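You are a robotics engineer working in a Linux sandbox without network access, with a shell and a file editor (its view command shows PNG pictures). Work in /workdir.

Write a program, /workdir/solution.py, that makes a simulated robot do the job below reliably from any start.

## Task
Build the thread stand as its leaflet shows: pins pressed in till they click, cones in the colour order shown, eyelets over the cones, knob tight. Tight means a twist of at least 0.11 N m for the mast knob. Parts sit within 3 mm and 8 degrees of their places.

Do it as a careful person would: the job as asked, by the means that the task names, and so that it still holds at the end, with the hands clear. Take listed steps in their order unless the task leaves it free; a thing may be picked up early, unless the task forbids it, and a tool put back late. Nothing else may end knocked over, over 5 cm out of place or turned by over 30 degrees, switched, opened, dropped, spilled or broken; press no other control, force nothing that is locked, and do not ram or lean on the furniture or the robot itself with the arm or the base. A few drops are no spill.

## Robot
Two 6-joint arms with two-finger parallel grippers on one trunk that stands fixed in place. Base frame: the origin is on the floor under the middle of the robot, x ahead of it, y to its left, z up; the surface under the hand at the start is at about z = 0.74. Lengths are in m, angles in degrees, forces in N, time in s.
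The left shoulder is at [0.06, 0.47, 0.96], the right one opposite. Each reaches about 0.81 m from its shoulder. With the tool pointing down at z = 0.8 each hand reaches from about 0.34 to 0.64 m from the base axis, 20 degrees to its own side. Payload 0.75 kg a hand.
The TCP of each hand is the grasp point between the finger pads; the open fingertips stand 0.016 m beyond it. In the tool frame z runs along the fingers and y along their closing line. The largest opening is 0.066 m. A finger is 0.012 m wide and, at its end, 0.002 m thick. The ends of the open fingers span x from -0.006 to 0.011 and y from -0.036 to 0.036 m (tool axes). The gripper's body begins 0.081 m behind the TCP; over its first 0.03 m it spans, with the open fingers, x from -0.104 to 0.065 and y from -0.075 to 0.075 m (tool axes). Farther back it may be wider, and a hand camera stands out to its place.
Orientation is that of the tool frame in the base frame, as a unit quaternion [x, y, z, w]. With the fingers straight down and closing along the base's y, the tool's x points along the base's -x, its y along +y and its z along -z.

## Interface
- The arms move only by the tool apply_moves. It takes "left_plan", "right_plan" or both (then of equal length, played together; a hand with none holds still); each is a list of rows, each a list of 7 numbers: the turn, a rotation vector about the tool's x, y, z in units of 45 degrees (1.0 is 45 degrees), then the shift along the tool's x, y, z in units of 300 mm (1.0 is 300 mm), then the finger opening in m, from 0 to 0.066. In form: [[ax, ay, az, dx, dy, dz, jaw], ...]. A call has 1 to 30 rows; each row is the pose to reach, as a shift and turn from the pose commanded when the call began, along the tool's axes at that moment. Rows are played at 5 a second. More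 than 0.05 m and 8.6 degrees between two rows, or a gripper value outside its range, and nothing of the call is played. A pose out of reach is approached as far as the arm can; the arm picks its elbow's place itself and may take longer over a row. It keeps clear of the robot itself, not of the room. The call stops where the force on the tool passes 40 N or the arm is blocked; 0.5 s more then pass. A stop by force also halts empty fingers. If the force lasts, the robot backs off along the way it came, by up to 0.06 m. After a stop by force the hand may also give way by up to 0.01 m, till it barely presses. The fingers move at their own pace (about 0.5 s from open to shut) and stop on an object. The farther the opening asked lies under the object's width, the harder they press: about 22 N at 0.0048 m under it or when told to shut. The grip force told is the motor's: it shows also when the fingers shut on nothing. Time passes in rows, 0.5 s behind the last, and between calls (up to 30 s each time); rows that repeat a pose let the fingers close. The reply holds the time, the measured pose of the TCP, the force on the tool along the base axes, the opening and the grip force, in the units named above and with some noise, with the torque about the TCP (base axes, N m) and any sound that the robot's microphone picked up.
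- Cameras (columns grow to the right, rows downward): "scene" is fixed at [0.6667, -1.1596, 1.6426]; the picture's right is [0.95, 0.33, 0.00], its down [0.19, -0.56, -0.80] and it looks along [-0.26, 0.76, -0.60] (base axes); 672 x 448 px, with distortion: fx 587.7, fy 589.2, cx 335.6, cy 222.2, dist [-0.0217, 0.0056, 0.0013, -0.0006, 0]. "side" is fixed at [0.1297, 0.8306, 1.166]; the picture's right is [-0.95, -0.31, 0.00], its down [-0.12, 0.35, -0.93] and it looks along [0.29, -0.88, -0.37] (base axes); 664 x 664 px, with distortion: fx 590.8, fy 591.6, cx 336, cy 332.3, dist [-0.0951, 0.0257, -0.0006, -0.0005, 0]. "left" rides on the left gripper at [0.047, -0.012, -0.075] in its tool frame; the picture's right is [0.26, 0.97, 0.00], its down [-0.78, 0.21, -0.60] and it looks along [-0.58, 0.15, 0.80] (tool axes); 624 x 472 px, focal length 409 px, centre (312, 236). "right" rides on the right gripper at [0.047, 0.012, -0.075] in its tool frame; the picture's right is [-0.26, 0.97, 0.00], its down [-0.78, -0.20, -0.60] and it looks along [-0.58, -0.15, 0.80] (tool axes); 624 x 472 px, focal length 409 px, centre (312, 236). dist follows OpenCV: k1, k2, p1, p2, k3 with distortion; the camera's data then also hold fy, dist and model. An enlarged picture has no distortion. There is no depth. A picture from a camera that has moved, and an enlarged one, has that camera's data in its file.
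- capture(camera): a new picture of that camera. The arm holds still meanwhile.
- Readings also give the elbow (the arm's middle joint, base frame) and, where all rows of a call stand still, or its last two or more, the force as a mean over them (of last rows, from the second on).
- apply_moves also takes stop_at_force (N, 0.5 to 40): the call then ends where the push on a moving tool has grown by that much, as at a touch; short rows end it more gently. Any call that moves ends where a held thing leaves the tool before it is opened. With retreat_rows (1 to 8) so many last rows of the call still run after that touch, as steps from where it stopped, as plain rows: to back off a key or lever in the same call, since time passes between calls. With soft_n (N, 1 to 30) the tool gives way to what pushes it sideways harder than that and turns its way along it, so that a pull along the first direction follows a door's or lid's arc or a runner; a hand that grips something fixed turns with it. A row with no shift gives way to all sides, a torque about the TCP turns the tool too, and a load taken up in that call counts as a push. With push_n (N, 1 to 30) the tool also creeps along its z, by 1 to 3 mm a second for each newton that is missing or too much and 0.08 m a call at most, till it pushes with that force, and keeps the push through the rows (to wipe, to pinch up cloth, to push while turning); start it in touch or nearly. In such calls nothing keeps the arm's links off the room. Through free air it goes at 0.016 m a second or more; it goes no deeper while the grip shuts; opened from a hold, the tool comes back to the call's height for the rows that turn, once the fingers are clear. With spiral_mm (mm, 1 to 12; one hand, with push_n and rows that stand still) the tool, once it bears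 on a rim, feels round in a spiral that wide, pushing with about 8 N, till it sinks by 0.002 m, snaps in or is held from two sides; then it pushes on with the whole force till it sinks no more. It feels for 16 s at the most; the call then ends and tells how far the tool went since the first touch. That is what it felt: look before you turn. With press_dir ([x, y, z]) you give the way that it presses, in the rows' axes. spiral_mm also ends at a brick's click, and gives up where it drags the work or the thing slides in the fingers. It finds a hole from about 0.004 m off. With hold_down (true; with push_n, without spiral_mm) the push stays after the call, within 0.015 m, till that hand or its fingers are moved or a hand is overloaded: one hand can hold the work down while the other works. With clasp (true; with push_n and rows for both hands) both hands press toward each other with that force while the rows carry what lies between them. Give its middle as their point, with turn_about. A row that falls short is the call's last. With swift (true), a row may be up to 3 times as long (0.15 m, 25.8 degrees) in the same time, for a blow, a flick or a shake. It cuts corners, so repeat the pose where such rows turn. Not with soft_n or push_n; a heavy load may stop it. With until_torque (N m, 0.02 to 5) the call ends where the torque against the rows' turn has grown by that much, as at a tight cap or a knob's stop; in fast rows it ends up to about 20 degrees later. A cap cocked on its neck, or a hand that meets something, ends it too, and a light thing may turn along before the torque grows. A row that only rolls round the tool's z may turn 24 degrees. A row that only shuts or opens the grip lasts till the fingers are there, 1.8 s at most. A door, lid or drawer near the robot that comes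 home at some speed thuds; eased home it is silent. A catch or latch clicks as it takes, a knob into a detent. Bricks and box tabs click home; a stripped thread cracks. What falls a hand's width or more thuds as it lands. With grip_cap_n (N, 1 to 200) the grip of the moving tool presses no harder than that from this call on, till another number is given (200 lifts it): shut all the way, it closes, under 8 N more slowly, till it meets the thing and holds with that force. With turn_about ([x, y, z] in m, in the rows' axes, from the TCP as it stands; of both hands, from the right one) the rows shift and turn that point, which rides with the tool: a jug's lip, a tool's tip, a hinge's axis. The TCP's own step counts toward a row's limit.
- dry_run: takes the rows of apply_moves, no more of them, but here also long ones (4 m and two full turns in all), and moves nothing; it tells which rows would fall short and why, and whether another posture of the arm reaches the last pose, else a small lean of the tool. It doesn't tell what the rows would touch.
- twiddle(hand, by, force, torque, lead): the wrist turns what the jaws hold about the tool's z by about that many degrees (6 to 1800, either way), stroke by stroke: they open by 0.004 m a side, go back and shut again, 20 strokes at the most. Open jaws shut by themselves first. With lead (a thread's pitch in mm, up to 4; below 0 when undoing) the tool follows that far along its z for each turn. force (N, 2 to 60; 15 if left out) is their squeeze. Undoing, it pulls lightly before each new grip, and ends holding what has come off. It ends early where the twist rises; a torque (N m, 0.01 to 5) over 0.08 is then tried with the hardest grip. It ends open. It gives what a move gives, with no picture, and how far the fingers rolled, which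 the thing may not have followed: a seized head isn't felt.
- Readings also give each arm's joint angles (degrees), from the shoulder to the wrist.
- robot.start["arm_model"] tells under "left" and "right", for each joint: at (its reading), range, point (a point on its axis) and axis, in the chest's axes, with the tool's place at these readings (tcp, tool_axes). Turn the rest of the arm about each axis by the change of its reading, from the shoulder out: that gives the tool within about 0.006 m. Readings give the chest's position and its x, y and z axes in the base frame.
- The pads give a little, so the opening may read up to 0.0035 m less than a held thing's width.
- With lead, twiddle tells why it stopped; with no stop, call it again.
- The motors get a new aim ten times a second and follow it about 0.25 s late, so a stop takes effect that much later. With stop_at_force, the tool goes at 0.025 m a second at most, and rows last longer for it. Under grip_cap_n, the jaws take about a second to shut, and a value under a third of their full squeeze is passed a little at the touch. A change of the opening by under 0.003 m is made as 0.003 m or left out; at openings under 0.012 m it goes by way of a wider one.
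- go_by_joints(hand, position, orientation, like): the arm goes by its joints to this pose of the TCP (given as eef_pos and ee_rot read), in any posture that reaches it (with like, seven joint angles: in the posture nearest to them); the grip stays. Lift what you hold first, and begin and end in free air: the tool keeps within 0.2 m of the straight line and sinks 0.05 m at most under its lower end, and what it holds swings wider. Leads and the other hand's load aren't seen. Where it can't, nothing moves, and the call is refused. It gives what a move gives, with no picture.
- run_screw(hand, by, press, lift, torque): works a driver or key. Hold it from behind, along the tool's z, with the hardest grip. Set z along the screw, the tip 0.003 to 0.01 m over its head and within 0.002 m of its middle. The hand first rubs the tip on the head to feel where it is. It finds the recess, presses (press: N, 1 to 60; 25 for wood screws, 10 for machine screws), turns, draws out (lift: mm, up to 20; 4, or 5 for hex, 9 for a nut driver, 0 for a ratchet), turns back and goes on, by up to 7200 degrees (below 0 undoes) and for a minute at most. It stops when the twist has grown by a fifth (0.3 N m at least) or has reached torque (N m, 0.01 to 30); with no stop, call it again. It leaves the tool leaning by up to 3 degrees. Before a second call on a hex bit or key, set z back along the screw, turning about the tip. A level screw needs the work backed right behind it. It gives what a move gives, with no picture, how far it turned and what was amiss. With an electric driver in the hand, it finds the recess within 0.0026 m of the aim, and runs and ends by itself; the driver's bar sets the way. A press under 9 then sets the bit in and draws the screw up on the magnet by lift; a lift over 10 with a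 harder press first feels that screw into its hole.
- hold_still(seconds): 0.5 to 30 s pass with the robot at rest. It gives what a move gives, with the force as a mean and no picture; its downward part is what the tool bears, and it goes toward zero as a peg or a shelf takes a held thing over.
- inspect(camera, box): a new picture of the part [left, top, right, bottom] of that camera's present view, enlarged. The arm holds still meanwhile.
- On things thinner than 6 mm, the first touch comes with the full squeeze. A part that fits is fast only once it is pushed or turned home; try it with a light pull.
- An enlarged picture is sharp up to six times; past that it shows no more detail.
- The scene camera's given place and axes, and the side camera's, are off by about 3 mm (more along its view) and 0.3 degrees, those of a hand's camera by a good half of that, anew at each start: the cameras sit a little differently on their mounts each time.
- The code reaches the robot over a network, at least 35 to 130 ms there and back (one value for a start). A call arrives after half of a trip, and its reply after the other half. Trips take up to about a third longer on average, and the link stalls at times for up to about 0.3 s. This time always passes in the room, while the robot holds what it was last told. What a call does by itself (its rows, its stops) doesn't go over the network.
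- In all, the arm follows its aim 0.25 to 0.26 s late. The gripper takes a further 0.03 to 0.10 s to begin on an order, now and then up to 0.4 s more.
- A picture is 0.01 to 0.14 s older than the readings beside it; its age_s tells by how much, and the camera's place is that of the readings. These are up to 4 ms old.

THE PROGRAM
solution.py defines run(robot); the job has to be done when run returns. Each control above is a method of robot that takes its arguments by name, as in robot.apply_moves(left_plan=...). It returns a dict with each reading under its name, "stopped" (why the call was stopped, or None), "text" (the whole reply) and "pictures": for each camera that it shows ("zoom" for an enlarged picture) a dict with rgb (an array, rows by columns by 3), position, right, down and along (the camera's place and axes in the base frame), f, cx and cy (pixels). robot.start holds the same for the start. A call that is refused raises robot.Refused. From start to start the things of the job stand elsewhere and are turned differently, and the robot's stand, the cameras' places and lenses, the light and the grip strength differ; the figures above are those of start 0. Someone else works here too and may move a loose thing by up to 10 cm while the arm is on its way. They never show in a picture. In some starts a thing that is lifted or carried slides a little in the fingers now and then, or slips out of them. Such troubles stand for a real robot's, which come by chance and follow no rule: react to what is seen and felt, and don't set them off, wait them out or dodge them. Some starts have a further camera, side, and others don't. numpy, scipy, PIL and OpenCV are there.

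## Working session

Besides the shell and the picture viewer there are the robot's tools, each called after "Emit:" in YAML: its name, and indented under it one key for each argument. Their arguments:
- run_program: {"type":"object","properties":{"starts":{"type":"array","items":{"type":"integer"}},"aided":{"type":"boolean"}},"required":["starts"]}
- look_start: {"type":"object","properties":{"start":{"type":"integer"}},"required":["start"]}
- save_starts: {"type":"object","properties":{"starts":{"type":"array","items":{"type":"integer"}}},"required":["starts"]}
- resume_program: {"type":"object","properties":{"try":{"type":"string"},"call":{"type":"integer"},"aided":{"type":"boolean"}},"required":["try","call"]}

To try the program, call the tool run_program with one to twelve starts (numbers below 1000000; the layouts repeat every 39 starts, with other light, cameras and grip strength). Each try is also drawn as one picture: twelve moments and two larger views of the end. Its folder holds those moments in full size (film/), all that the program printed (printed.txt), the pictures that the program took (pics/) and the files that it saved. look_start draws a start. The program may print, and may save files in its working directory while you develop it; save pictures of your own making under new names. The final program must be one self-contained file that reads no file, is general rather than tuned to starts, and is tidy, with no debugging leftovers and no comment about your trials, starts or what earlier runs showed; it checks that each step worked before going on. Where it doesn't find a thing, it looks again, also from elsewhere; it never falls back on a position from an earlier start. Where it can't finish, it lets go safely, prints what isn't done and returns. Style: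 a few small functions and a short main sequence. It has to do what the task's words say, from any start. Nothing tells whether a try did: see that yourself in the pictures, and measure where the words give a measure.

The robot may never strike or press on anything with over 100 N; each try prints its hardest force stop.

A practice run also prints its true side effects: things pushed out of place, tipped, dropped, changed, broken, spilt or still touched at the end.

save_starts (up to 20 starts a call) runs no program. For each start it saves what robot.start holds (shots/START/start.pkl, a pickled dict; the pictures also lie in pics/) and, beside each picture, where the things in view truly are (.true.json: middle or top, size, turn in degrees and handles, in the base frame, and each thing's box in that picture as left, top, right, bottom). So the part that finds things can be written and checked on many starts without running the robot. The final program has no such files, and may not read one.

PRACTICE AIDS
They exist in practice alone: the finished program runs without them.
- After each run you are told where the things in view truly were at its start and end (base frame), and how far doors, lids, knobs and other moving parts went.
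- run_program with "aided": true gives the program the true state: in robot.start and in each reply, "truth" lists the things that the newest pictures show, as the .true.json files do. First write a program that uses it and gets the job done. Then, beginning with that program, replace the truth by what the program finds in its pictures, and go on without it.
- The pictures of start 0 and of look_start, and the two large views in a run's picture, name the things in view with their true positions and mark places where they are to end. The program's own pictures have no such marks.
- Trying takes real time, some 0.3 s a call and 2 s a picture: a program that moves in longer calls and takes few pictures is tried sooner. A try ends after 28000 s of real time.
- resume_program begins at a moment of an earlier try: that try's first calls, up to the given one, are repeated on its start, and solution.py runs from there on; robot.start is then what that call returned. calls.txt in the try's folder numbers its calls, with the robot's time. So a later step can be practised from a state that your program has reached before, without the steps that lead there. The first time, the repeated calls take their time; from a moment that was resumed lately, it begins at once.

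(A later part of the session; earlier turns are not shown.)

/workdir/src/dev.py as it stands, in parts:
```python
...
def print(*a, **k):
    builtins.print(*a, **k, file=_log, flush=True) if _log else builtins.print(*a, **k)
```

```bash
cd /workdir && cat src/b_shapes.py src/c_vision.py
```

```text
# ------------------------------------------------------------------ shapes
# An edge point is a row of five vectors: its place, its direction, the normals of the two faces that
# meet there, and the way in which the colour changes on leaving the thing (zero where any way will do).

ANY, DARK = np.zeros(3), np.ones(3) / 3
COOL = np.array([1, -.5, -.5])


def edge_rows(*columns):
    return np.stack(np.broadcast_arrays(*columns), -2).reshape(-1, 5, 3)


def around(count, offset=0.):
    angle = (np.arange(count) + offset) * 2 * np.pi / count
    return np.stack([np.cos(angle), np.sin(angle), 0 * angle], -1)


def stroke(a, b, spacing):
    count = int(np.clip(norm(b - a, axis=-1).max() / spacing, 2, 36))
    return a + np.multiply.outer((np.arange(count) + .5) / count, b - a)


def lathe(profile, tint, at=(0, 0, 0), foot=True):
    """Edges and bulk of a round body, from its (radius, height) pairs in mm, bottom up."""
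    (r, z), at = np.array(profile).T * MM, np.array(at) * MM
    faces = np.r_[[[0, -1]], unit(np.c_[np.diff(z), -np.diff(r)]), [[0, 1]]]
    edges = []
    for k in range(not foot, len(r)):
        out = around(int(np.clip(r[k] / (.4 * MM), 14, 56)))
        below, above = (out * a + Z * b for a, b in faces[k:k + 2])
        edges.append(edge_rows(at + out * r[k] + Z * z[k], np.cross(Z, out), below, above, tint))
    for k in range(len(r) - 1):
        a, b = (at + around(60) * r[i] + Z * z[i] for i in (k, k + 1))
        sides = (around(60, half) * faces[k + 1, 0] + Z * faces[k + 1, 1] for half in (-.5, .5))
        edges.append(edge_rows(stroke(a, b, 2.5 * MM), unit(b - a), *sides, tint))
    bulk = [[*(at + Z * (z[k] + z[k + 1]) / 2), 0, 0, (z[k + 1] - z[k]) / 2, max(r[k:k + 2])] for k in range(len(r) - 1)]
    return np.concatenate(edges), bulk


def block(low, high, tint, foot=True):
    """Edges and bulk of a box between two corners in mm."""
    middle, half = (np.add(high, low) * MM / 2, np.subtract(high, low) * MM / 2)
    edges = []
    for k, a, b in product(range(3), (-1, 1), (-1, 1)):
        along, first, second = np.roll(np.eye(3), -k, 0) * [[1], [a], [b]]
        if foot or (first + second)[2] >= 0:
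            centre = middle + (first + second) * half
            edges.append(edge_rows(stroke(centre - along * half, centre + along * half, 3 * MM), along, first, second, tint))
    return np.concatenate(edges), [[*middle, *half, 0]]


def hole(at, size, square=False, tint=DARK):
    """The rim of a hole in a top face; its half width and place are in mm."""
    out = around(4 if square else 16)
    along = np.cross(Z, out)
    rim = stroke(out - along, out + along, .45) if square else out
    return edge_rows((at + rim * size) * MM, along, Z + out * 1e-3, 0 * Z, tint), []


class Shape:
    def __init__(self, *pieces):
        self.edges = np.concatenate([edges for edges, _ in pieces])
        self.bulk = np.array([row for _, bulk in pieces for row in bulk])
        self.span = norm(self.edges[:, 0], axis=1).max()

    def outline(self, eye):
        """Places, directions, outward directions and tints of the edge points that an eye sees."""
        place, along, first, second, tint = self.edges.transpose(1, 0, 2)
        facing = [((eye - place) * face).sum(1) > 0 for face in (first, second)]
        crease = facing[0] & facing[1] & ((first * second).sum(1) < .5)
        keep = (facing[0] != facing[1]) | crease
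        outward = np.where(second.any(1)[:, None], first + second, first * [1, 1, 0])
        return place[keep], along[keep], unit(outward[keep]), (tint * ~crease[:, None])[keep]

    def distance(self, points):
        gap = np.abs(points[..., None, :] - self.bulk[:, :3]) - self.bulk[:, 3:6]
        side = norm(np.maximum(gap[..., :2], 0), axis=-1) + np.minimum(gap[..., :2].max(-1), 0) - self.bulk[:, 6]
        return (np.hypot(np.maximum(side, 0), np.maximum(gap[..., 2], 0))
                + np.minimum(np.maximum(side, gap[..., 2]), 0)).min(-1)


ROW = (129, 43, -43, -129)
HOLES = [np.array([0, y, 22]) for y in ROW]
SOCKET, PEG = np.array([60, 0, 22]), np.array([60, -129, 22])
BASE = Shape(block((-42, -170, 0), (78, 170, 22), COOL, foot=False), hole(SOCKET, 6.1, square=True),
             *(hole(at, 4.1) for at in HOLES))
PIN = Shape(lathe([(2.5, 0), (4, 1.5), (4, 101.5), (2.5, 103)], ANY))
PAD = Shape(lathe([(29, 0), (29, 7.2), (28, 8)], DARK), hole((0, 0, 8), 5.5, tint=ANY))
HOLDER = Shape(lathe([(21, 0), (17.7, 33), (15.4, 37)], COOL), hole((0, 0, 37), 4.5))
BOBBIN = Shape(lathe([(10.5, 0), (10.5, 9)], ANY), hole((0, 0, 9), 3.1))
MAST = Shape(block((-6, -6, 0), (6, 6, 199), ANY), block((-4, -4, 199), (4, 4, 211), ANY, foot=False),
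             lathe([(3, 211), (3, 222.8), (1.8, 224)], ANY, foot=False))
CONE = Shape(lathe([(24.8, 4), (27.8, 16), (21.5, 96), (13, 104)], ANY, foot=False),
             lathe([(11.5, 104), (11.3, 110)], ANY, foot=False), hole((0, 0, 110), 8.8))
BAR = Shape(block((-9, -140, 0), (9, 140, 12), -DARK, foot=False), hole((0, 0, 12), 4.2, square=True),
            *(block((-53, y - 4, 3), (-9, y + 4, 9), -DARK, foot=False) for y in ROW),
            *(lathe([(7, 3), (7, 9)], ANY, (-60, y, 0), foot=False) for y in ROW))
KNOB = Shape(lathe([(12, 0), (12, 12)], DARK), hole((0, 0, 12), 3, tint=ANY))


# ------------------------------------------------------------------ vision

FINGER = np.array([[x * w, y, z] for x in (-1, 1) for w, y, z in
                   [(7.5, -1, 18), (7.5, 4, 18), (29, -1, -43), (29, 24, -43), (33, -1, -52), (33, 48, -52)]]) * MM


def camera_pose(picture):
    pose = shift(picture['position'])
    pose[:3, :3] = Rotation.from_matrix(np.transpose([picture[k] for k in ('right', 'down', 'along')])).as_matrix()
    return pose


class Thing:
    """A part whose pose is estimated, in the room or in the hand that holds it."""

    def __init__(self, belief, name, shape, pose, sigmas):
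        self.belief, self.name, self.shape = belief, name, shape
        self.slots = belief.add(sigmas)
        self.origin, self.holder = pose, None

    def suppose(self, pose, sigmas, holder=None):
        self.origin, self.holder = (inv(holder.tool()) @ pose if holder else pose), holder
        self.belief.fade(self.slots, sigmas)

    def local(self, x=None):
        return self.origin @ twist((self.belief.x if x is None else x)[self.slots])

    def pose(self, x=None):
        return self.holder.tool(x) @ self.local(x) if self.holder else self.local(x)

    def point(self, at=(0, 0, 0)):
        return carry(self.pose(), np.array([at]) * MM)[0]


class View:
    """A picture of a hand camera."""

    def __init__(self, arm, picture):
        self.arm, self.rgb = arm, picture['rgb']
        self.image = cv2.GaussianBlur(self.rgb.astype(np.float32), (0, 0), .8)
        self.f, self.centre = picture['f'], np.array([picture['cx'], picture['cy']]) - .5
        self.size = np.array(self.rgb.shape[1::-1])
        self.q = solve(arm.shoulder, camera_pose(picture) @ inv(arm.mount))
        self.clear = np.ones(self.rgb.shape[:2], np.uint8)
        for side in (-1, 1):
            corners = self.pixels(carry(inv(arm.mount), (FINGER + Y * arm.gap / 2) * [1, side, 1]))
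            cv2.fillConvexPoly(self.clear, cv2.convexHull(np.clip(corners, -2e4, 2e4).astype(np.int32)), 0)

    def camera(self, x=None):
        x = self.arm.belief.x if x is None else x
        return self.arm.tool(x, self.q) @ self.arm.mount @ twist(x[self.arm.mount_slots])

    def pixels(self, points):
        return points[..., :2] / np.maximum(points[..., 2:], 2 * MM) * self.f + self.centre

    def sample(self, image, uv):
        flat = uv.astype(np.float32).reshape(-1, uv.shape[-2], 2)
        values = [cv2.remap(image, flat[k:k + 30000], None, cv2.INTER_LINEAR) for k in range(0, len(flat), 30000)]
        return np.concatenate(values).reshape(uv.shape[:-1] + image.shape[2:])

    def edges(self, shape, pose):
        """A shape's edge points in view: in its own frame, in pixels, their normals and their tints."""
        place, along, outward, tint = shape.outline(inv(pose)[:3, 3])
        uv, ahead, outside = (self.pixels(carry(pose, place + 1e-4 * step)) for step in (0, along, outward))
        normal = unit(ahead - uv) @ [[0, 1], [-1, 0]]
        normal *= np.sign(((outside - uv) * normal).sum(1))[:, None]
        seen = (self.sample(self.clear, uv) > 0) & ((uv > 3) & (uv < self.size - 4)).all(1) if len(uv) else []
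        return place[seen], uv[seen], normal[seen], tint[seen]


def contrast(change, tint):
    return np.where(tint.any(-1), (change * tint).sum(-1), norm(change, axis=-1) / 3 ** .5)


def rough_fit(view, shape, pose, root):
    """Tries poses over the likely range; returns the best, in standard deviations, and the step in pixels."""
    place, uv, normal, tint = (a[::len(a) // 150 + 1] for a in view.edges(shape, pose))
    moves = slopes(lambda w: view.pixels(carry(pose @ twist(root @ w), place)), np.zeros(6))
    _, spans, ways = np.linalg.svd((moves * normal[..., None]).sum(1), full_matrices=False)
    spans = 3.5 * spans[:4] / np.sqrt(len(uv) / 2)
    step = next(s for s in 1.5 * 1.15 ** np.arange(60) if np.prod(2 * np.round(spans / s) + 1) < 12000)
    trials = np.array(list(product(*(np.arange(-round(s / step), round(s / step) + 1) * step * 3.5 / s for s in spans))))
    trials = trials[norm(trials, axis=1) < 4] @ ways[:4]
    image = cv2.GaussianBlur(view.image, (0, 0), .45 * step)
    at = uv + (moves @ trials.T).transpose(2, 0, 1)
    strength = contrast(view.sample(image, at + .8 * step * normal) - view.sample(image, at - .8 * step * normal), tint)
    score = (np.tanh(strength / 12) * view.sample(view.clear, at)).mean(1) - .004 * (trials ** 2).sum(1)
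    return trials[score.argmax()], step


def nearest_edges(view, uv, normal, tint, reach):
    """For each point, how far along its normal the picture's edge lies, and how sure that is."""
    steps = np.arange(-reach - 1, reach + 2)[:, None]
    profile = sum(view.sample(view.image, (uv + k * normal @ [[0, 1], [-1, 0]])[:, None] + steps * normal[:, None])
                  for k in (-1, 0, 1)) / 3
    strength = contrast((profile[:, 2:] - profile[:, :-2]) / 2, tint[:, None])
    best = np.clip((strength * np.exp(-.7 * (steps[1:-1, 0] / reach) ** 2)).argmax(1), 1, 2 * reach - 1)
    a, b, c = (strength[np.arange(len(uv)), best + k] for k in (-1, 0, 1))
    offset = best - reach + np.clip((a - c) / 2 / np.minimum(a - 2 * b + c, -1e-6), -1, 1)
    return offset, np.clip((b - 1) / 3, 0, 1) * (b >= np.maximum(a, c))


def align(view, shape, pose, spread):
    """Fits a shape to a picture: the change of its pose, its new covariance and the share of edges met."""
    root = np.linalg.cholesky(spread)
    if len(view.edges(shape, pose)[0]) < 12:
        return None, None, 0
    w, step = rough_fit(view, shape, pose, root)
    slack = np.hypot(.5, .12 * MM * view.f / norm(pose[:3, 3]))
    for reach in np.ceil(np.geomspace(max(2.5 * step, 4 * slack), 4 * slack, 5)).astype(int):
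        place, uv, normal, tint = view.edges(shape, pose @ twist(root @ w))
        if len(uv) < 12:
            return None, None, 0
        miss, sure = nearest_edges(view, uv, normal, tint, reach)
        rates = slopes(lambda v: (view.pixels(carry(pose @ twist(root @ v), place)) * normal).sum(1), w)
        for scale in (1, .5, .3):
            weight = sure / (1 + (miss / (scale * reach)) ** 2) ** 2 / slack ** 2 * min(1, 60 / len(uv))
            certainty = rates.T @ (rates * weight[:, None]) + np.eye(6)
            change = np.linalg.solve(certainty, rates.T @ (weight * miss) - w)
            w, miss = w + change, miss - rates @ change
    met = sure * (np.abs(miss) < 2 * slack)
    TRACE(view, uv + normal * (rates @ change)[:, None], met, w)  # dev
    return root @ w, root @ inv(certainty) @ root.T, met.mean() * (norm(w) < 6)


def measure(view, thing, least=.45):
    """Corrects the belief by how a thing shows in a picture; tells whether it was found."""
    slots = np.unique(np.r_[view.arm.slots, thing.slots, thing.holder.slots if thing.holder else []]).astype(int)
    pose, jacobian, spread = thing.belief.predict(lambda x: inv(view.camera(x)) @ thing.pose(x), slots)
    change, after, share = align(view, thing.shape, pose, spread)
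    NOTE(thing, share, change, after, least)  # dev
    if share >= least:
        thing.belief.correct(jacobian, spread, change, after)
    return share >= least
```

```bash
cd /workdir && cat src/d_arm.py src/e_plan.py src/dev.py
```

```text
# -------------------------------------------------------------------- arms

OPEN = .066
STIFFNESS = np.array([43, 380, 380, 76, 100, 10.4])
FRICTION = np.array([.26, .2, .48, .14, .13, .35]) * DEG
DRIFT = np.full(6, .04 * DEG)


def fill(low, high, radius):
    """Balls (x, y, z, radius) that fill a box given in mm."""
    rows = [np.linspace(a + radius, b - radius, int(np.ceil((b - a - 2 * radius) / (1.5 * radius))) + 1)
            for a, b in zip(low, high)]
    return np.array([[*p, radius] for p in product(*rows)]) * MM


FINGER_BALLS = np.r_[np.array([[x * a, y, z, r] for x in (-1, 1) for a, y, z, r in
                               [(3.5, 1.5, 13.5, 3), (5, 3, 5, 4), (7, 4.5, -5, 5), (9.5, 6.5, -16, 7),
                                (13, 9, -28, 9), (17, 12, -42, 12)]]) * MM, fill((-28, 0, -74), (28, 42, -48), 13)]
HAND_BALLS = np.r_[fill((-30, -77, -96), (30, 77, -68), 14), fill((-38, -36, -235), (34, 36, -90), 36),
                   fill((-116, -27, -131), (-36, 27, -85), 16), fill((40, -24, -92), (66, 24, -68), 11)]


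class Arm:
    """One arm. Its joint angles are the true ones as far as they are known, unless called readings."""

    def __init__(self, robot, belief, side):
        self.robot, self.belief, self.side, self.shoulder = robot, belief, side, SHOULDERS[side]
        self.signs = np.array([1, 1, 1, 1, 1, 1] if side == 'right' else [-1, 1, 1, -1, 1, -1])
        self.offset_slots, self.drift_slots = belief.add(np.full(6, 1.5 * DEG)), belief.add(DRIFT)
        self.flex_slots = belief.add(np.array([0, .1, .25, .3, .3, .3]) * DEG)
        self.mount_slots = belief.add(np.repeat([1.2 * MM, .2 * DEG], 3))
        self.slots = np.r_[self.offset_slots, self.drift_slots, self.flex_slots, self.mount_slots]
        self.jaw, self.load, self.held = OPEN, 0., None
        self.take(robot.start)
        self.mount = inv(self.read_pose) @ camera_pose(robot.start['pictures'][side])
        self.aim, self.doubt = self.reading - self.sag(self.reading), np.full(6, 30.)

    def take(self, reply):
        self.reply, self.gap = reply, reply[self.side + '_finger_gap']
        self.read_pose = shift(reply[self.side + '_eef_pos'])
        self.read_pose[:3, :3] = Rotation.from_quat(reply[self.side + '_ee_rot']).as_matrix()
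        q = np.delete(reply[self.side + '_joint angles'], 2) * DEG * self.signs
        poses = chain(self.shoulder, q)
        self.reading = q + np.linalg.pinv(levers(poses, poses[-1][:3, 3])) @ (self.read_pose - poses[-1])[:3, 3]
        self.force = np.array(reply.get(self.side + '_mean force', reply[self.side + '_contact_force']))

    def error(self, q, x=None):
        x = self.belief.x if x is None else x
        return x[self.offset_slots] + x[self.drift_slots] + x[self.flex_slots] * weight_torques(q, self.load)

    def joints(self, x=None, reading=None):
        reading = self.reading if reading is None else reading
        return reading + self.error(reading, x)

    def tool(self, x=None, reading=None):
        return chain(self.shoulder, self.joints(x, reading))[-1]

    def sag(self, q):
        return weight_torques(q, self.load) / STIFFNESS

    def friction(self, q):
        return FRICTION + np.abs(self.sag(q)) * [0, .43, 0, 0, 0, 0]

    def send(self, aims, **options):
        """Plays the motors' aims as rows; tells whether nothing stopped them."""
        for first in range(0, len(aims), 30):
            part = aims[first:first + 30]
            steps = untwist(inv(chain(self.shoulder, self.aim)[-1]) @ chain(self.shoulder, part)[-1])
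            rows = np.c_[steps[:, 3:] / (45 * DEG), steps[:, :3] / .3, np.full(len(part), self.jaw)]
            before, self.aim = self.reading, part[-1].copy()
            self.take(self.robot.apply_moves(**{self.side + '_plan': rows.tolist()}, **options))
            self.belief.fade(self.drift_slots, DRIFT, np.exp(-norm(self.reading - before) / .4))
            self.doubt += .15 + 8 * norm(self.reading - before)
            if self.reply['stopped'] or 'push_n' in options:
                self.aim, self.doubt = self.reading.copy(), np.full(6, 30.)
            if self.reply['stopped']:
                return False
        return True

    def follow(self, *legs, push=0 * Z, free=True, **options):
        """Moves along legs of (joint angles, pace), making up for sag and friction, pushing with a force."""
        aims, start = [self.aim], self.reading
        for path, pace in legs:
            wanted = np.vstack([start, path - self.error(path - self.error(path))])
            wanted = in_rows(self.shoulder, wanted, pace)
            ways = np.tanh(np.diff(wanted, axis=0) / (.015 * DEG))
            aims += [*(wanted[1:] - self.sag(wanted[1:]) + ways * self.friction(wanted[1:]))]
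            aims, start = aims + aims[-1:] * (pace > .1), wanted[-1]
        poses = chain(self.shoulder, start)
        aims = np.array(aims) + np.outer(np.arange(len(aims)) > 0, push @ levers(poses, poses[-1][:3, 3]) / STIFFNESS)
        arrived = self.send(in_rows(self.shoulder, aims, 1.15, thin=False)[1:], **options)
        LAG(self, wanted, ways, arrived and free)  # dev
        if arrived and free:
            self.learn(ways[-1], pace < .1)
        return arrived

    def learn(self, ways, slow):
        """Corrects where the motors are thought to aim by where the joints came to rest."""
        lag, friction = self.reading - self.sag(self.reading) - self.aim, self.friction(self.reading)
        dragged = (np.abs(ways) > .9) & slow
        surprise = np.where(dragged, lag + ways * friction, lag - np.clip(lag, -1.3 * friction, 1.3 * friction))
        gain = self.doubt / (self.doubt + 1)
        self.aim, self.doubt = self.aim + gain * surprise, np.where(dragged, gain, self.doubt)

    def line(self, goal, start=None):
        """Joint angles along the straight way to a tool pose."""
        start = self.tool() if start is None else start
        step = untwist(inv(start) @ goal)
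        count = int(max(norm(step[:3]) / .01, norm(step[3:]) / (3 * DEG))) + 1
        return solve(self.shoulder, np.array([start @ twist(step * (k + 1) / count) for k in range(count)]))

    def slide(self, goal, pace=.6, **options):
        return self.follow((self.line(goal), pace), **options)

    def settle(self, goal, within=MM, at=0 * Z, tries=4, legs=()):
        """Eases down to a pose, all joints on the move, until a point of the tool is near enough to its place."""
        q, above = solve(self.shoulder, np.array([goal, shift(5 * MM * Z) @ goal]))
        run_up = above - np.where(q - above > -.02 * DEG, .35, -.35) * DEG
        for _ in range(tries):
            self.follow(*legs, (run_up, .6), (np.linspace(run_up, q, 2)[1:], .075))
            miss, legs = carry(goal - self.tool(), at[None])[0], ()
            SHOW(self, 'settle', goal)  # dev
            if norm(miss * [1, 1, .5]) < within:
                return True
        return False

    def grip(self, opening, **options):
        self.jaw = float(np.clip(opening, 0, OPEN))
        self.send(np.array([self.aim]), **options)

    def snap(self, box=None):
        if box is None:
            return View(self, self.robot.capture(camera=self.side)['pictures'][self.side])
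        return View(self, self.robot.inspect(camera=self.side, box=[float(v) for v in box])['pictures']['zoom'])


def in_rows(shoulder, path, pace, thin=True):
    """Spreads a path of joint angles into steps that one row may take."""
    tools = chain(shoulder, path)[-1]
    steps = untwist(inv(tools[:-1]) @ tools[1:])
    sizes = np.maximum.reduce([norm(steps[:, :3], axis=1) / .04, norm(steps[:, 3:], axis=1) / (7 * DEG),
                               np.abs(np.diff(path, axis=0)).max(1) / (7 * DEG)]) / pace + 1e-9
    marks = np.r_[0, np.cumsum(sizes if thin else np.ceil(sizes))]
    at = np.linspace(0, marks[-1], int(np.ceil(marks[-1])) + 1)
    return np.stack([np.interp(at, marks, column) for column in path.T], -1)


# ---------------------------------------------------------------- planning

FOREARM_BALLS = np.array([[0, 0, z, .04] for z in np.arange(0, .31, .05)])
ROOM = .025


def balls_of(thing):
    """Balls that fill a held thing, in the tool's frame."""
    balls = np.concatenate([fill((c - h) / MM, (c + h) / MM, np.clip(h.min() / MM, 4, 14)) for c, h in
                            ((row[:3], np.maximum(row[3:6] + row[6] * (X + Y), 4 * MM)) for row in thing.shape.bulk)])
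    balls = balls[thing.shape.distance(balls[:, :3]) < -.25 * balls[:, 3]]
    return np.c_[carry(thing.local(), balls[:, :3]), balls[:, 3]]


def body(arm, q, opening, loaded=True):
    """Centres and radii of balls that fill the forearm and hand, with what it holds."""
    fingers = [(FINGER_BALLS + [0, opening / 2, 0, 0]) * [1, side, 1, 1] for side in (-1, 1)]
    hand = np.concatenate([HAND_BALLS, *fingers] + ([balls_of(arm.held)] if arm.held and loaded else []))
    poses = chain(arm.shoulder, q)
    return (np.concatenate([carry(poses[-1], hand[:, :3]), carry(poses[2], FOREARM_BALLS[:, :3])], -2),
            np.r_[hand[:, 3], FOREARM_BALLS[:, 3]])


def clearance(cell, arm, q, opening=None, skip=(), loaded=True, floor=TABLE):
    """How far the arm at these joint angles stays from all that is known, up to a limit."""
    centres, radii = body(arm, q, arm.gap if opening is None else opening, loaded)
    radii = np.broadcast_to(radii, centres.shape[:-1])
    gaps = np.minimum(centres[..., 2] - floor - radii, 2 * ROOM)
    for thing in cell.things:
        if thing.holder is not arm and thing not in skip:
            pose = thing.pose()
            near = ((centres - pose[:3, 3]) ** 2).sum(-1) < (thing.shape.span + radii + 2 * ROOM) ** 2
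            gaps[near] = np.minimum(gaps[near], thing.shape.distance(carry(inv(pose), centres[near])) - radii[near])
    other = cell.other(arm)
    others, sizes = body(other, other.joints(), other.gap, loaded=False)
    near = (np.abs(centres - (others.max(0) + others.min(0)) / 2) < np.ptp(others, axis=0) / 2 + .12).all(-1)
    gaps[near] = np.minimum(gaps[near], (cdist(centres[near], others) - sizes).min(1) - radii[near])
    return gaps.min(-1)


def travel(a, b):
    return norm((a - b) * [.55, .55, .4, .2, .25, .15], axis=-1)


def route(cell, arm, goal, skip=()):
    """Joint angles to pass on the way to a goal, so that nothing is touched."""
    ends = np.array([arm.joints(), goal])
    end_room = clearance(cell, arm, ends, skip=skip)
    blend = np.clip(cell.random.uniform(-.5, 1.5, (160, 1)), 0, 1)
    offsets = cell.random.uniform((-.2, -.1, 0), (.03, .1, .3), (160, 3)) * cell.random.uniform(.15, 1, (160, 1))
    spots = solve(arm.shoulder, shift(offsets) @ chain(arm.shoulder, ends[0] + blend * (goal - ends[0]))[-1])
    spots = spots[reachable(spots)]
    nodes = np.r_[ends, spots[clearance(cell, arm, spots, skip=skip) > ROOM]]
    costs, proven = travel(nodes[:, None], nodes) + .05, set()
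    for _ in range(150):
        before = dijkstra(costs, indices=0, return_predecessors=True)[1]
        if before[1] < 0:
            break
        path = [1]
        while path[0]:
            path.insert(0, before[path[0]])
        for a, b in zip(path, path[1:]):
            if (a, b) not in proven:
                q = np.linspace(nodes[a], nodes[b], int(costs[a, b] / .012))
                needed = np.minimum((end_room - 3 * MM + .12 * travel(q[:, None], ends)).min(1), ROOM)
                if (clearance(cell, arm, q, skip=skip) < needed).any():
                    costs[a, b] = costs[b, a] = 0
                    break
                proven.add((a, b))
        else:
            return [(np.linspace(nodes[a], nodes[b], 12)[1:], 1.) for a, b in zip(path, path[1:])]
    raise Trouble(f'no free way for the {arm.side} arm')


def go(cell, arm, tool, skip=()):
    if not arm.follow(*route(cell, arm, solve(arm.shoulder, tool), skip)):
        raise Trouble(f'the {arm.side} arm was stopped on its way')
# development hooks (never part of the final file)
import pickle, os, time
np.set_printoptions(precision=3, suppress=True, linewidth=170)
_st = dict(n=0, last=None, lag=[], save=True, verbose=True)
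def TRACE(view, uv, met, w): _st['last'] = (view, uv, met, w)
def NOTE(thing, share, change, after, least):
    last, _st['last'] = _st['last'], None
    if last is None or change is None:
        if _st['verbose']: print('   fit', thing.name, 'not in view')
        return
    view, uv, met, w = last; _st['n'] += 1
    if _st['verbose']: print(f"   fit {_st['n']} {view.arm.side[0]} {thing.name} share {share:.2f} n {len(uv)} w {norm(w):.1f} d {(change[:3]/MM).round(1)} {(change[3:]/DEG).round(1)} sd {(np.sqrt(np.diag(after))/np.repeat([MM,DEG],3)).round(2)}", '' if share >= least else 'FAIL')
    if _st['save']:
        im = view.rgb[..., ::-1].copy()
        for p, m in zip(uv, met): cv2.circle(im, (int(p[0]*16), int(p[1]*16)), 14, (0, 255, 0) if m > .5 else (0, 0, 255), -1, cv2.LINE_AA, 4)
        cv2.putText(im, f"{_st['n']} {thing.name} {share:.2f}", (4, 465), 0, .7, (0, 255, 255), 2)
        os.makedirs('fits', exist_ok=True); cv2.imwrite(f"fits/{_st['n']:03d}.jpg", im)
def LAG(arm, wanted, ways, ok): pass
def SHOW(arm, tag='', goal=None):
    r = arm.reply; T = arm.tool()
    print(f"{r['time_s']:.1f} {arm.side[0]} {tag} p {(T[:3,3]/MM).round(1)}", '' if goal is None else f"err {((T-goal)[:3,3]/MM).round(1)} {(untwist(T@inv(goal))[3:]/DEG).round(1)}", 'F', arm.force, 'M', r[arm.side+'_moment'], 'gap', arm.gap, r[arm.side+'_finger_force'], r['stopped'] or '', {k: v for k, v in r.items() if not k.startswith(('left', 'right', 'chest')) and k not in ('text', 'pictures', 'truth', 'time_s', 'stopped')} or '')
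def TRUTH(reply, name): return [t for t in reply.get('truth', []) if name in t['name']]
def FIXED(robot, cam, P, half):
    pic = robot.start['pictures'][cam] if cam in robot.start.get('pictures', {}) else robot.capture(camera=cam)['pictures'][cam]
    Q = carry(inv(camera_pose(pic)), np.array([P], float))[0]; u, v = Q[:2]/Q[2]*pic['f']+[pic['cx'], pic['cy']]
    H, W = pic['rgb'].shape[:2]; k = half*pic['f']/Q[2]
    return robot.inspect(camera=cam, box=[float(x) for x in (max(0, u-k*W/H), max(0, v-k), min(W, u+k*W/H), min(H, v+k))])
import builtins
_log = open('log.txt', 'w') if 'runs' in os.getcwd() else None
def print(*a, **k):
    builtins.print(*a, **k, file=_log, flush=True) if _log else builtins.print(*a, **k)
```

```bash
cd /workdir && cat exp/common.py exp/e5.py exp/e4.py tools/mock.py tools/lib.py tools/truth.py build.py tools/mont.py
```

```text
class Cell0:
    def __init__(s,robot):
        s.robot=robot; s.belief=B=Belief(); s.arms=[Arm(robot,B,'left'),Arm(robot,B,'right')]; s.random=np.random.default_rng(0); s.things=[]
    def other(s,arm): return s.arms[arm is s.arms[0]]
    def add(s,name,shape,x,y,z=TABLE,yaw=0,sg=(1,1,.2,.05,.05,.05)):
        t=Thing(s.belief,name,shape,shift([x,y,z])@spin(2,yaw*DEG),np.array(sg)*np.repeat([MM,DEG],3)); s.things.append(t); return t
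def gaze(arm, P, dist, az, tilt, px=(0,-.3)):
    T = pointing(0*Z, az*DEG, tilt*DEG); C = T@arm.mount
    return shift(np.array(P)-carry(C, unit(np.array([[*px,1.]]))*dist)[0])@T
def radial(arm,P): return heading(np.array(P)-arm.shoulder)/DEG
def zoom(arm, P, half):
    Q = carry(inv(arm.tool()@arm.mount), np.array([P]))[0]; u,v = Q[:2]/Q[2]*408.7+[312,236]; k=max(half*408.7/Q[2],40)
    u=np.clip(u,k*1.32,624-k*1.32); v=np.clip(v,k,472-k)
    return arm.snap([max(0,u-k*1.32),max(0,v-k),min(624,u+k*1.32),min(472,v+k)])
def park(c,arm): go(c,arm,pointing(arm.shoulder+[.28,0,.08],0,.2))
def start4(robot):
    c=Cell0(robot); c.base=c.add('base',BASE,.492,.085,sg=(2,2,.2,.02,.02,.5))
    c.pins=[c.add('pin',PIN,.585,-.14-.05*k,.744,sg=(1,1,.3,.5,.5,.05)) for k in range(4)]
    c.mast=c.add('mast',MAST,.584,-.34,.744,sg=(1,1,.3,.5,.5,1))
    c.pads=[c.add('pad',PAD,*p) for p in [(.394,-.128),(.486,-.156),(.341,.017),(.343,-.264)]]
    c.holders=[c.add('holder',HOLDER,*p) for p in [(.357,-.364),(.499,-.321),(.448,-.397),(.318,-.132)]]
    c.cones=[c.add('cone',CONE,*p) for p in [(.57,.494),(.479,.507),(.584,.396),(.488,.326)]]
    c.bobbin=c.add('bobbin',BOBBIN,.371,.159); c.knob=c.add('knob',KNOB,.385,.115,sg=(15,15,.2,.05,.05,.05))
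    c.bar=c.add('bar',BAR,.386,.4155,yaw=9,sg=(2,2,.2,.05,.05,1))
    c.rack=c.add('rack',Shape(block((-30,-130,0),(30,130,30),ANY)),.585,-.24)
    c.leaf=c.add('leaflet',Shape(block((0,-200,0),(200,200,80),ANY),block((45,-200,0),(200,200,160),ANY),block((90,-200,0),(200,200,245),ANY)),.61,.085)
    return c
def calibrate(c,arm):
    P=c.base.point((10,0,22)); a=radial(arm,P)
    for dist,az,tilt in [(.33,a,10),(.25,a+25,20),(.22,a-25,30),(.3,0,15),(.25,a,35)]:
        T=gaze(arm,P,dist,az,tilt); q=solve(arm.shoulder,T)
        if reachable(q) and clearance(c,arm,q[None])[0]>.01: go(c,arm,T); measure(arm.snap(),c.base)
def save_state(c,name):
    pickle.dump(dict(x=c.belief.x,cov=c.belief.cov,th=[(t.origin,t.holder and t.holder.side) for t in c.things],arms=[(a.aim,a.doubt,a.jaw,a.load,a.mount,a.held and c.things.index(a.held)) for a in c.arms]),open(name+'.state','wb')); print('STATE',name,'call',_st.get('calls'))
class Counting:
    def __init__(s,robot,n=0): s._r=robot; _st['calls']=n
    def __getattr__(s,k):
        v=getattr(s._r,k)
        if not callable(v) or k=='Refused': return v
        def f(**kw): _st['calls']+=1; return v(**kw)
        return f
def load_state(robot,make,path,start):
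    d=pickle.load(open(path,'rb')); now=robot.start; robot.start=pickle.load(open(f'/workdir/shots/{start}/start.pkl','rb')); c=make(robot)
    c.belief.x,c.belief.cov=d['x'],d['cov']; side={a.side:a for a in c.arms}
    for t,(o,h) in zip(c.things,d['th']): t.origin,t.holder=o,side.get(h)
    for a,v in zip(c.arms,d['arms']): a.aim,a.doubt,a.jaw,a.load,a.mount,h=v; a.held=None if h is None else c.things[h]; a.take(now)
    return c
def take(c,arm,t,height,az,tilt,opening,sg=(.7,.7,.7,1,1,1)):
    T=pointing(t.point((0,0,height)),az*DEG,tilt*DEG); H=T@shift(-.06*Z)
    arm.grip(OPEN); go(c,arm,H); measure(arm.snap(),t); measure(zoom(arm,t.point((0,0,height)),.04),t)
    T=pointing(t.point((0,0,height)),az*DEG,tilt*DEG); arm.jaw=opening
    arm.settle(T,legs=[(arm.line(shift(5*MM*Z)@T),.4)]); arm.grip(0); SHOW(arm,'gripped',T)
    t.suppose(t.pose(),np.array(sg)*np.repeat([MM,DEG],3),arm); arm.held=t
def run(robot):
    c=load_state(robot,start4,'/workdir/runs/014_start4/hover.state',4); L,R=c.arms; pin=c.pins[0]; P=c.base.point(HOLES[3])
    T=R.tool(); T=shift(P-pin.point())@T
    def report(tag):
        SHOW(R,tag); poses=chain(R.shoulder,R.reading); J=np.r_[levers(poses,poses[-1][:3,3]),np.transpose([p[:3,a] for p,(a,_) in zip(poses,LINKS)])]
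        print('    tip',((pin.point()-P)/MM).round(1),'tau',(J.T@np.r_[R.force,R.reply['right_moment']]).round(2),'lag',((R.reading-R.aim-R.sag(R.reading))/DEG).round(2))
    for depth in (2,6,10,14):
        R.slide(shift(-depth*MM*Z)@T,.08,free=False); R.send(np.array([R.aim]*3)); report(f'depth {depth}')
    q=solve(R.shoulder,shift(-14*MM*Z)@T); poses=chain(R.shoulder,q); a0=R.aim.copy()
    for F in (4,8,12,16,20,24,28,32):
        aim=a0-F*Z@levers(poses,poses[-1][:3,3])/STIFFNESS
        R.send(np.array([(R.aim+aim)/2,aim])); report(f'push {F}')
        if R.reply['stopped']: break
        R.send(np.array([aim]*3)); report('   hold')
        if R.reply['stopped']: break
    R.snap(); FIXED(robot,'side',P,.06)
def run(robot):
    robot=Counting(robot); c=start4(robot); L,R=c.arms
    park(c,L); calibrate(c,R); pin=c.pins[0]
    take(c,R,pin,50,radial(R,pin.point()),35,.03)
    R.slide(shift(.06*Z)@R.tool(),.4); SHOW(R,'lifted')
    R.snap(); measure(zoom(R,pin.point((0,0,15)),.025),pin); FIXED(robot,'side',pin.point((0,0,30)),.06); print('in hand',untwist(inv(pin.origin)@pin.local()))
    P=c.base.point(HOLES[3]); az=radial(R,P)
    def tool_for(h):
        T=pointing(0*Z,az*DEG,35*DEG); G=T@pin.local(); ax=np.cross(G[:3,2],Z); T=twist([0,0,0,*ax])@T
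        return shift(c.base.point(HOLES[3])+Z*h-(T@pin.local())[:3,3])@T
    go(c,R,tool_for(.03)); v=R.snap(); measure(v,c.base); measure(zoom(R,pin.point((0,0,15)),.025),pin)
    R.settle(tool_for(.002),at=pin.local()[:3,3]); R.snap(); FIXED(robot,'side',P,.04); print('tip',(pin.point()-P)/MM)
    R.send(np.array([R.aim])); save_state(c,'hover')
    down=R.tool()[2,:3]*-1
    R.send(np.array([R.aim]*3),push_n=15,spiral_mm=4,press_dir=down.tolist()); SHOW(R,'spiral'); print(R.reply['text'][-600:]); print('tip',(pin.point()-P)/MM)
    R.snap(); FIXED(robot,'side',P,.06)
    R.send(np.array([R.aim]*10),push_n=28,press_dir=down.tolist()); SHOW(R,'push'); print('tip',(pin.point()-P)/MM)
    R.snap(); FIXED(robot,'side',P,.06)
    R.grip(.03); R.slide(R.tool()@shift(-.08*Z)); R.grip(OPEN); v=R.snap(); measure(v,c.base); print(c.base.point()); FIXED(robot,'side',P+.04*Z,.08)
"""Kinematic stand-in for the robot, to catch errors before a real try."""
import pickle, numpy as np, sys, os
from scipy.spatial.transform import Rotation
class Refused(Exception): pass
class Mock:
    Refused=Refused
    def __init__(s,G,n):
        s.G=G; s.start=pickle.load(open(f'/workdir/shots/{n}/start.pkl','rb')); s.t=0; s.cmd={}; s.gap={}; s.mount={}; s.calls=0; s.width=lambda h:0.
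        for h in('left','right'):
            T=G['shift'](s.start[h+'_eef_pos']); T[:3,:3]=Rotation.from_quat(s.start[h+'_ee_rot']).as_matrix()
            s.mount[h]=np.linalg.inv(T)@G['camera_pose'](s.start['pictures'][h]); s.cmd[h]=T; s.gap[h]=.066
        s.q={h:G['solve'](G['SHOULDERS'][h],s.cmd[h]) for h in s.cmd}
    def move(s,h,T):
        G=s.G; s.cmd[h]=T; q=G['solve'](G['SHOULDERS'][h],T); assert np.isfinite(q).all()
        assert np.linalg.norm(G['chain'](G['SHOULDERS'][h],q)[-1]-T)<1e-3, 'out of reach'
        g=G['weight_torques'](q)/G['STIFFNESS']; f=G['FRICTION']+abs(g)*[0,.43,0,0,0,0]; s.q[h]=np.clip(s.q[h],q+g-f,q+g+f)
    def reply(s):
        G=s.G; r=dict(time_s=s.t,stopped=None,text='',pictures={}); s.calls+=1
        for h in s.cmd:
            T=G['chain'](G['SHOULDERS'][h],s.q[h])[-1]; sg=np.array([1]*6 if h=='right' else[-1,1,1,-1,1,-1])
            r.update({h+'_eef_pos':T[:3,3].tolist(),h+'_ee_rot':Rotation.from_matrix(T[:3,:3]).as_quat().tolist(),h+'_joint angles':np.insert(np.degrees(s.q[h]*sg),2,0).tolist(),h+'_contact_force':[0,0,0],h+'_moment':[0,0,0],h+'_finger_gap':s.gap[h],h+'_finger_force':0})
        return r
    def apply_moves(s,left_plan=None,right_plan=None,**kw):
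        G=s.G
        for h,P in(('left',left_plan),('right',right_plan)):
            if P is None: continue
            P=np.array(P); assert 1<=len(P)<=30 and np.isfinite(P).all(); T0=s.cmd[h]
            for r in P:
                T=T0@G['twist'](np.r_[r[3:6]*.3,np.radians(r[:3]*45)]); d=G['untwist'](np.linalg.inv(s.cmd[h])@T)
                assert np.linalg.norm(d[:3])<.05 and np.degrees(np.linalg.norm(d[3:]))<8.6, d
                s.move(h,T); s.gap[h]=max(r[6],s.width(h))
            n=len(P)
        s.t+=.2*n+.6; return s.reply()
    def hold_still(s,seconds): s.t+=seconds; return s.reply()
    def pic(s,h,box=None):
        if h not in s.cmd: return s.start['pictures'][h]
        C=s.G['chain'](s.G['SHOULDERS'][h],s.q[h])[-1]@s.mount[h]; f,cx,cy=408.7,312,236
        if box:
            assert 0<=box[0]<box[2]<=624 and 0<=box[1]<box[3]<=472, box
            k=624/(box[2]-box[0]); f,cx,cy=f*k,(cx-box[0])*k,(cy-box[1])*k
        s.t+=.12; return dict(rgb=np.full((472,624,3),120,np.uint8),position=C[:3,3],right=C[:3,0],down=C[:3,1],along=C[:3,2],f=f,cx=cx,cy=cy)
    def capture(s,camera): return dict(pictures={camera:s.pic(camera)})
    def inspect(s,camera,box): return dict(pictures={'zoom':s.pic(camera,box)})
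if __name__=='__main__':
    os.chdir('/tmp'); G={}; exec(compile(open('/workdir/solution.py').read(),'/workdir/solution.py','exec'),G); G['_st'].update(save=False,verbose=False)
    import io,contextlib,time; t=time.time(); m=Mock(G,int(sys.argv[1]))
    with contextlib.redirect_stdout(open('/tmp/mock.txt','w')): G['run'](m)
    print('mock ok; sim',round(m.t),'calls',m.calls,'cpu',round(time.time()-t,1))
import glob,sys,pickle
for f in sorted(glob.glob('/workdir/src/?_*.py'))+['/workdir/src/dev.py']: exec(compile(open(f).read(),f,'exec'))
sys.path.insert(0,'/workdir/tools'); from mont import mont
import json
def load_pic(f):
    d=json.load(open(f[:-4]+'.json')); d['rgb']=cv2.imread(f)[...,::-1].copy(); return d
class Fake:
    def __init__(s,n): s.start=pickle.load(open(f'/workdir/shots/{n}/start.pkl','rb'))
_st['save']=False
import json, glob, pickle
def things(s):
    out={}
    for f in sorted(glob.glob(f'/workdir/shots/{s}/pics/*.true.json')):
        for t in json.load(open(f))['things']:
            out[(t['name'],tuple(t['centre']))]=t
    return list(out.values())
def start(s): return pickle.load(open(f'/workdir/shots/{s}/start.pkl','rb'))
import sys, glob
final = sys.argv[1] == 'final'
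text = ''.join(open(f).read() for f in sorted(glob.glob('/workdir/src/?_*.py')))
if final:
    text = ''.join(l for l in text.splitlines(True) if not l.rstrip().endswith('# dev'))
else:
    text += '\n\n' + open('/workdir/src/dev.py').read()
    for f in sys.argv[1:]:
        if f != 'dev': text += '\n\n' + open(f).read()
open('/workdir/solution.py', 'w').write(text)
compile(text, 'solution.py', 'exec'); print(len(text.splitlines()), 'lines')
import sys, cv2, numpy as np
def mont(files, cols, out, scale=1.0, labels=None):
    ims=[cv2.imread(f) if isinstance(f,str) else f for f in files]
    ims=[cv2.resize(i,None,fx=scale,fy=scale,interpolation=cv2.INTER_AREA if scale<1 else cv2.INTER_CUBIC) if scale!=1 else i for i in ims]
    h=max(i.shape[0] for i in ims); w=max(i.shape[1] for i in ims)
    rows=(len(ims)+cols-1)//cols
    M=np.zeros((rows*h,cols*w,3),np.uint8)
    for k,i in enumerate(ims):
        r,c=divmod(k,cols)
        M[r*h:r*h+i.shape[0],c*w:c*w+i.shape[1]]=i
        lab = labels[k] if labels else (files[k][-28:] if isinstance(files[k],str) else str(k))
        cv2.putText(M,lab,(c*w+3,r*h+14),0,0.45,(0,255,255),1,cv2.LINE_AA)
    cv2.imwrite(out,M)
if __name__=='__main__':
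    mont(sys.argv[4:],int(sys.argv[2]),sys.argv[1],float(sys.argv[3]))
```

View /workdir/start0/pics/000_scene.png

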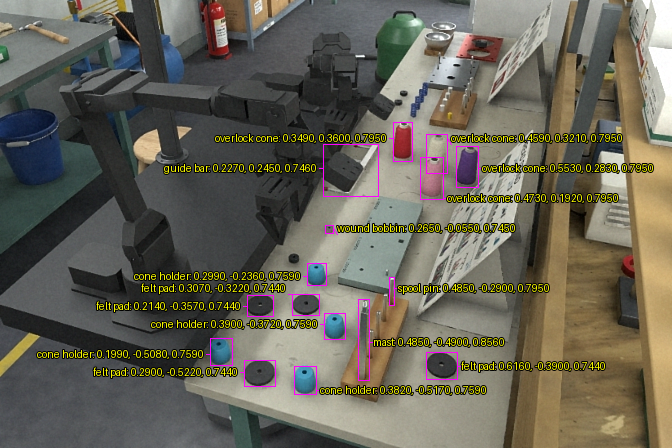

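View /workdir/start0/pics/000_side.png

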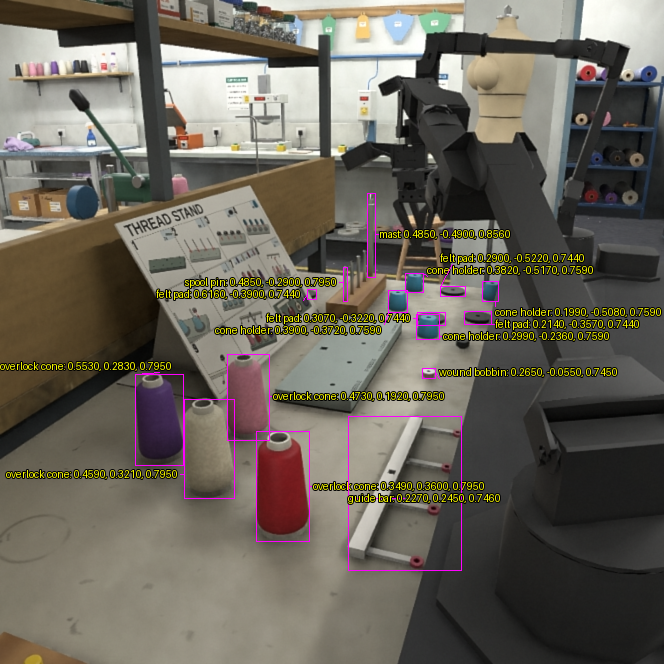

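```bash
cd /workdir && ls shots/4 shots/4/pics && python -c "
import json
for c in ['scene','side','left','right']:
    try:
        d=json.load(open(f'shots/4/pics/000_{c}.true.json'))
    except Exception as e:
        print(e); continue
    print(c, type(d))
    for t in (d if isinstance(d,list) else d.get('things',d)): print('  ',t)
    break
"
```

```text
shots/4:
pics
start.pkl

shots/4/pics:
000_left.json
000_left.png
000_left.true.json
000_right.json
000_right.png
000_right.true.json
000_scene.json
000_scene.png
000_scene.true.json
000_side.json
000_side.png
000_side.true.json
scene <class 'dict'>
   {'name': 'felt pad', 'centre': [0.394, -0.128, 0.744], 'size': [0.058, 0.055, 0.008], 'yaw': -2.0, 'tilt': 0, 'foot_top_z': [0.74, 0.748], 'box': [418, 210, 439, 224]}
   {'name': 'cone holder', 'centre': [0.357, -0.364, 0.759], 'size': [0.042, 0.04, 0.037], 'yaw': 176.0, 'tilt': 0, 'foot_top_z': [0.74, 0.777], 'box': [462, 174, 477, 190]}
   {'name': 'overlock cone', 'centre': [0.57, 0.494, 0.795], 'size': [0.057, 0.057, 0.11], 'yaw': 160.0, 'tilt': 0, 'foot_top_z': [0.74, 0.85], 'box': [207, 293, 238, 346]}
   {'name': 'felt pad', 'centre': [0.486, -0.156, 0.744], 'size': [0.058, 0.055, 0.008], 'yaw': -103.0, 'tilt': 0, 'foot_top_z': [0.74, 0.748], 'box': [394, 197, 414, 209]}
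   {'name': 'cone holder', 'centre': [0.499, -0.321, 0.759], 'size': [0.042, 0.04, 0.037], 'yaw': -17.0, 'tilt': 0, 'foot_top_z': [0.74, 0.777], 'box': [416, 168, 429, 183]}
   {'name': 'overlock cone', 'centre': [0.479, 0.507, 0.795], 'size': [0.057, 0.057, 0.11], 'yaw': 115.0, 'tilt': 0, 'foot_top_z': [0.74, 0.85], 'box': [238, 317, 269, 373]}
   {'name': 'felt pad', 'centre': [0.341, 0.017, 0.744], 'size': [0.058, 0.055, 0.008], 'yaw': 157.0, 'tilt': 0, 'foot_top_z': [0.74, 0.748], 'box': [414, 242, 438, 258]}
   {'name': 'cone holder', 'centre': [0.448, -0.397, 0.759], 'size': [0.042, 0.04, 0.037], 'yaw': -106.0, 'tilt': 0, 'foot_top_z': [0.74, 0.777], 'box': [439, 163, 452, 178]}
   {'name': 'overlock cone', 'centre': [0.584, 0.396, 0.795], 'size': [0.057, 0.057, 0.11], 'yaw': -32.0, 'tilt': 0, 'foot_top_z': [0.74, 0.85], 'box': [238, 262, 266, 312]}
   {'name': 'felt pad', 'centre': [0.343, -0.264, 0.744], 'size': [0.058, 0.055, 0.008], 'yaw': -21.0, 'tilt': 0, 'foot_top_z': [0.74, 0.748], 'box': [452, 195, 472, 207]}
   {'name': 'cone holder', 'centre': [0.318, -0.132, 0.759], 'size': [0.042, 0.04, 0.037], 'yaw': 64.0, 'tilt': 0, 'foot_top_z': [0.74, 0.777], 'box': [447, 212, 463, 230]}
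   {'name': 'overlock cone', 'centre': [0.488, 0.326, 0.795], 'size': [0.057, 0.057, 0.11], 'yaw': 96.0, 'tilt': 0, 'foot_top_z': [0.74, 0.85], 'box': [295, 261, 321, 311]}
   {'name': 'mast', 'centre': [0.584, -0.34, 0.856], 'size': [0.012, 0.012, 0.224], 'yaw': -90.0, 'tilt': 0, 'foot_top_z': [0.744, 0.968], 'box': [400, 105, 410, 163]}
   {'name': 'guide bar', 'centre': [0.357, 0.411, 0.746], 'size': [0.28, 0.076, 0.012], 'yaw': -81.0, 'tilt': 0, 'foot_top_z': [0.74, 0.752], 'box': [282, 298, 378, 424]}
   {'name': 'wound bobbin', 'centre': [0.371, 0.159, 0.745], 'size': [0.021, 0.021, 0.009], 'yaw': 111.0, 'tilt': 0, 'foot_top_z': [0.74, 0.749], 'box': [385, 273, 394, 282]}
   {'name': 'spool pin', 'centre': [0.585, -0.14, 0.795], 'size': [0.008, 0.008, 0.103], 'yaw': -90.0, 'tilt': 0, 'foot_top_z': [0.744, 0.847], 'box': [372, 165, 376, 188]}
```

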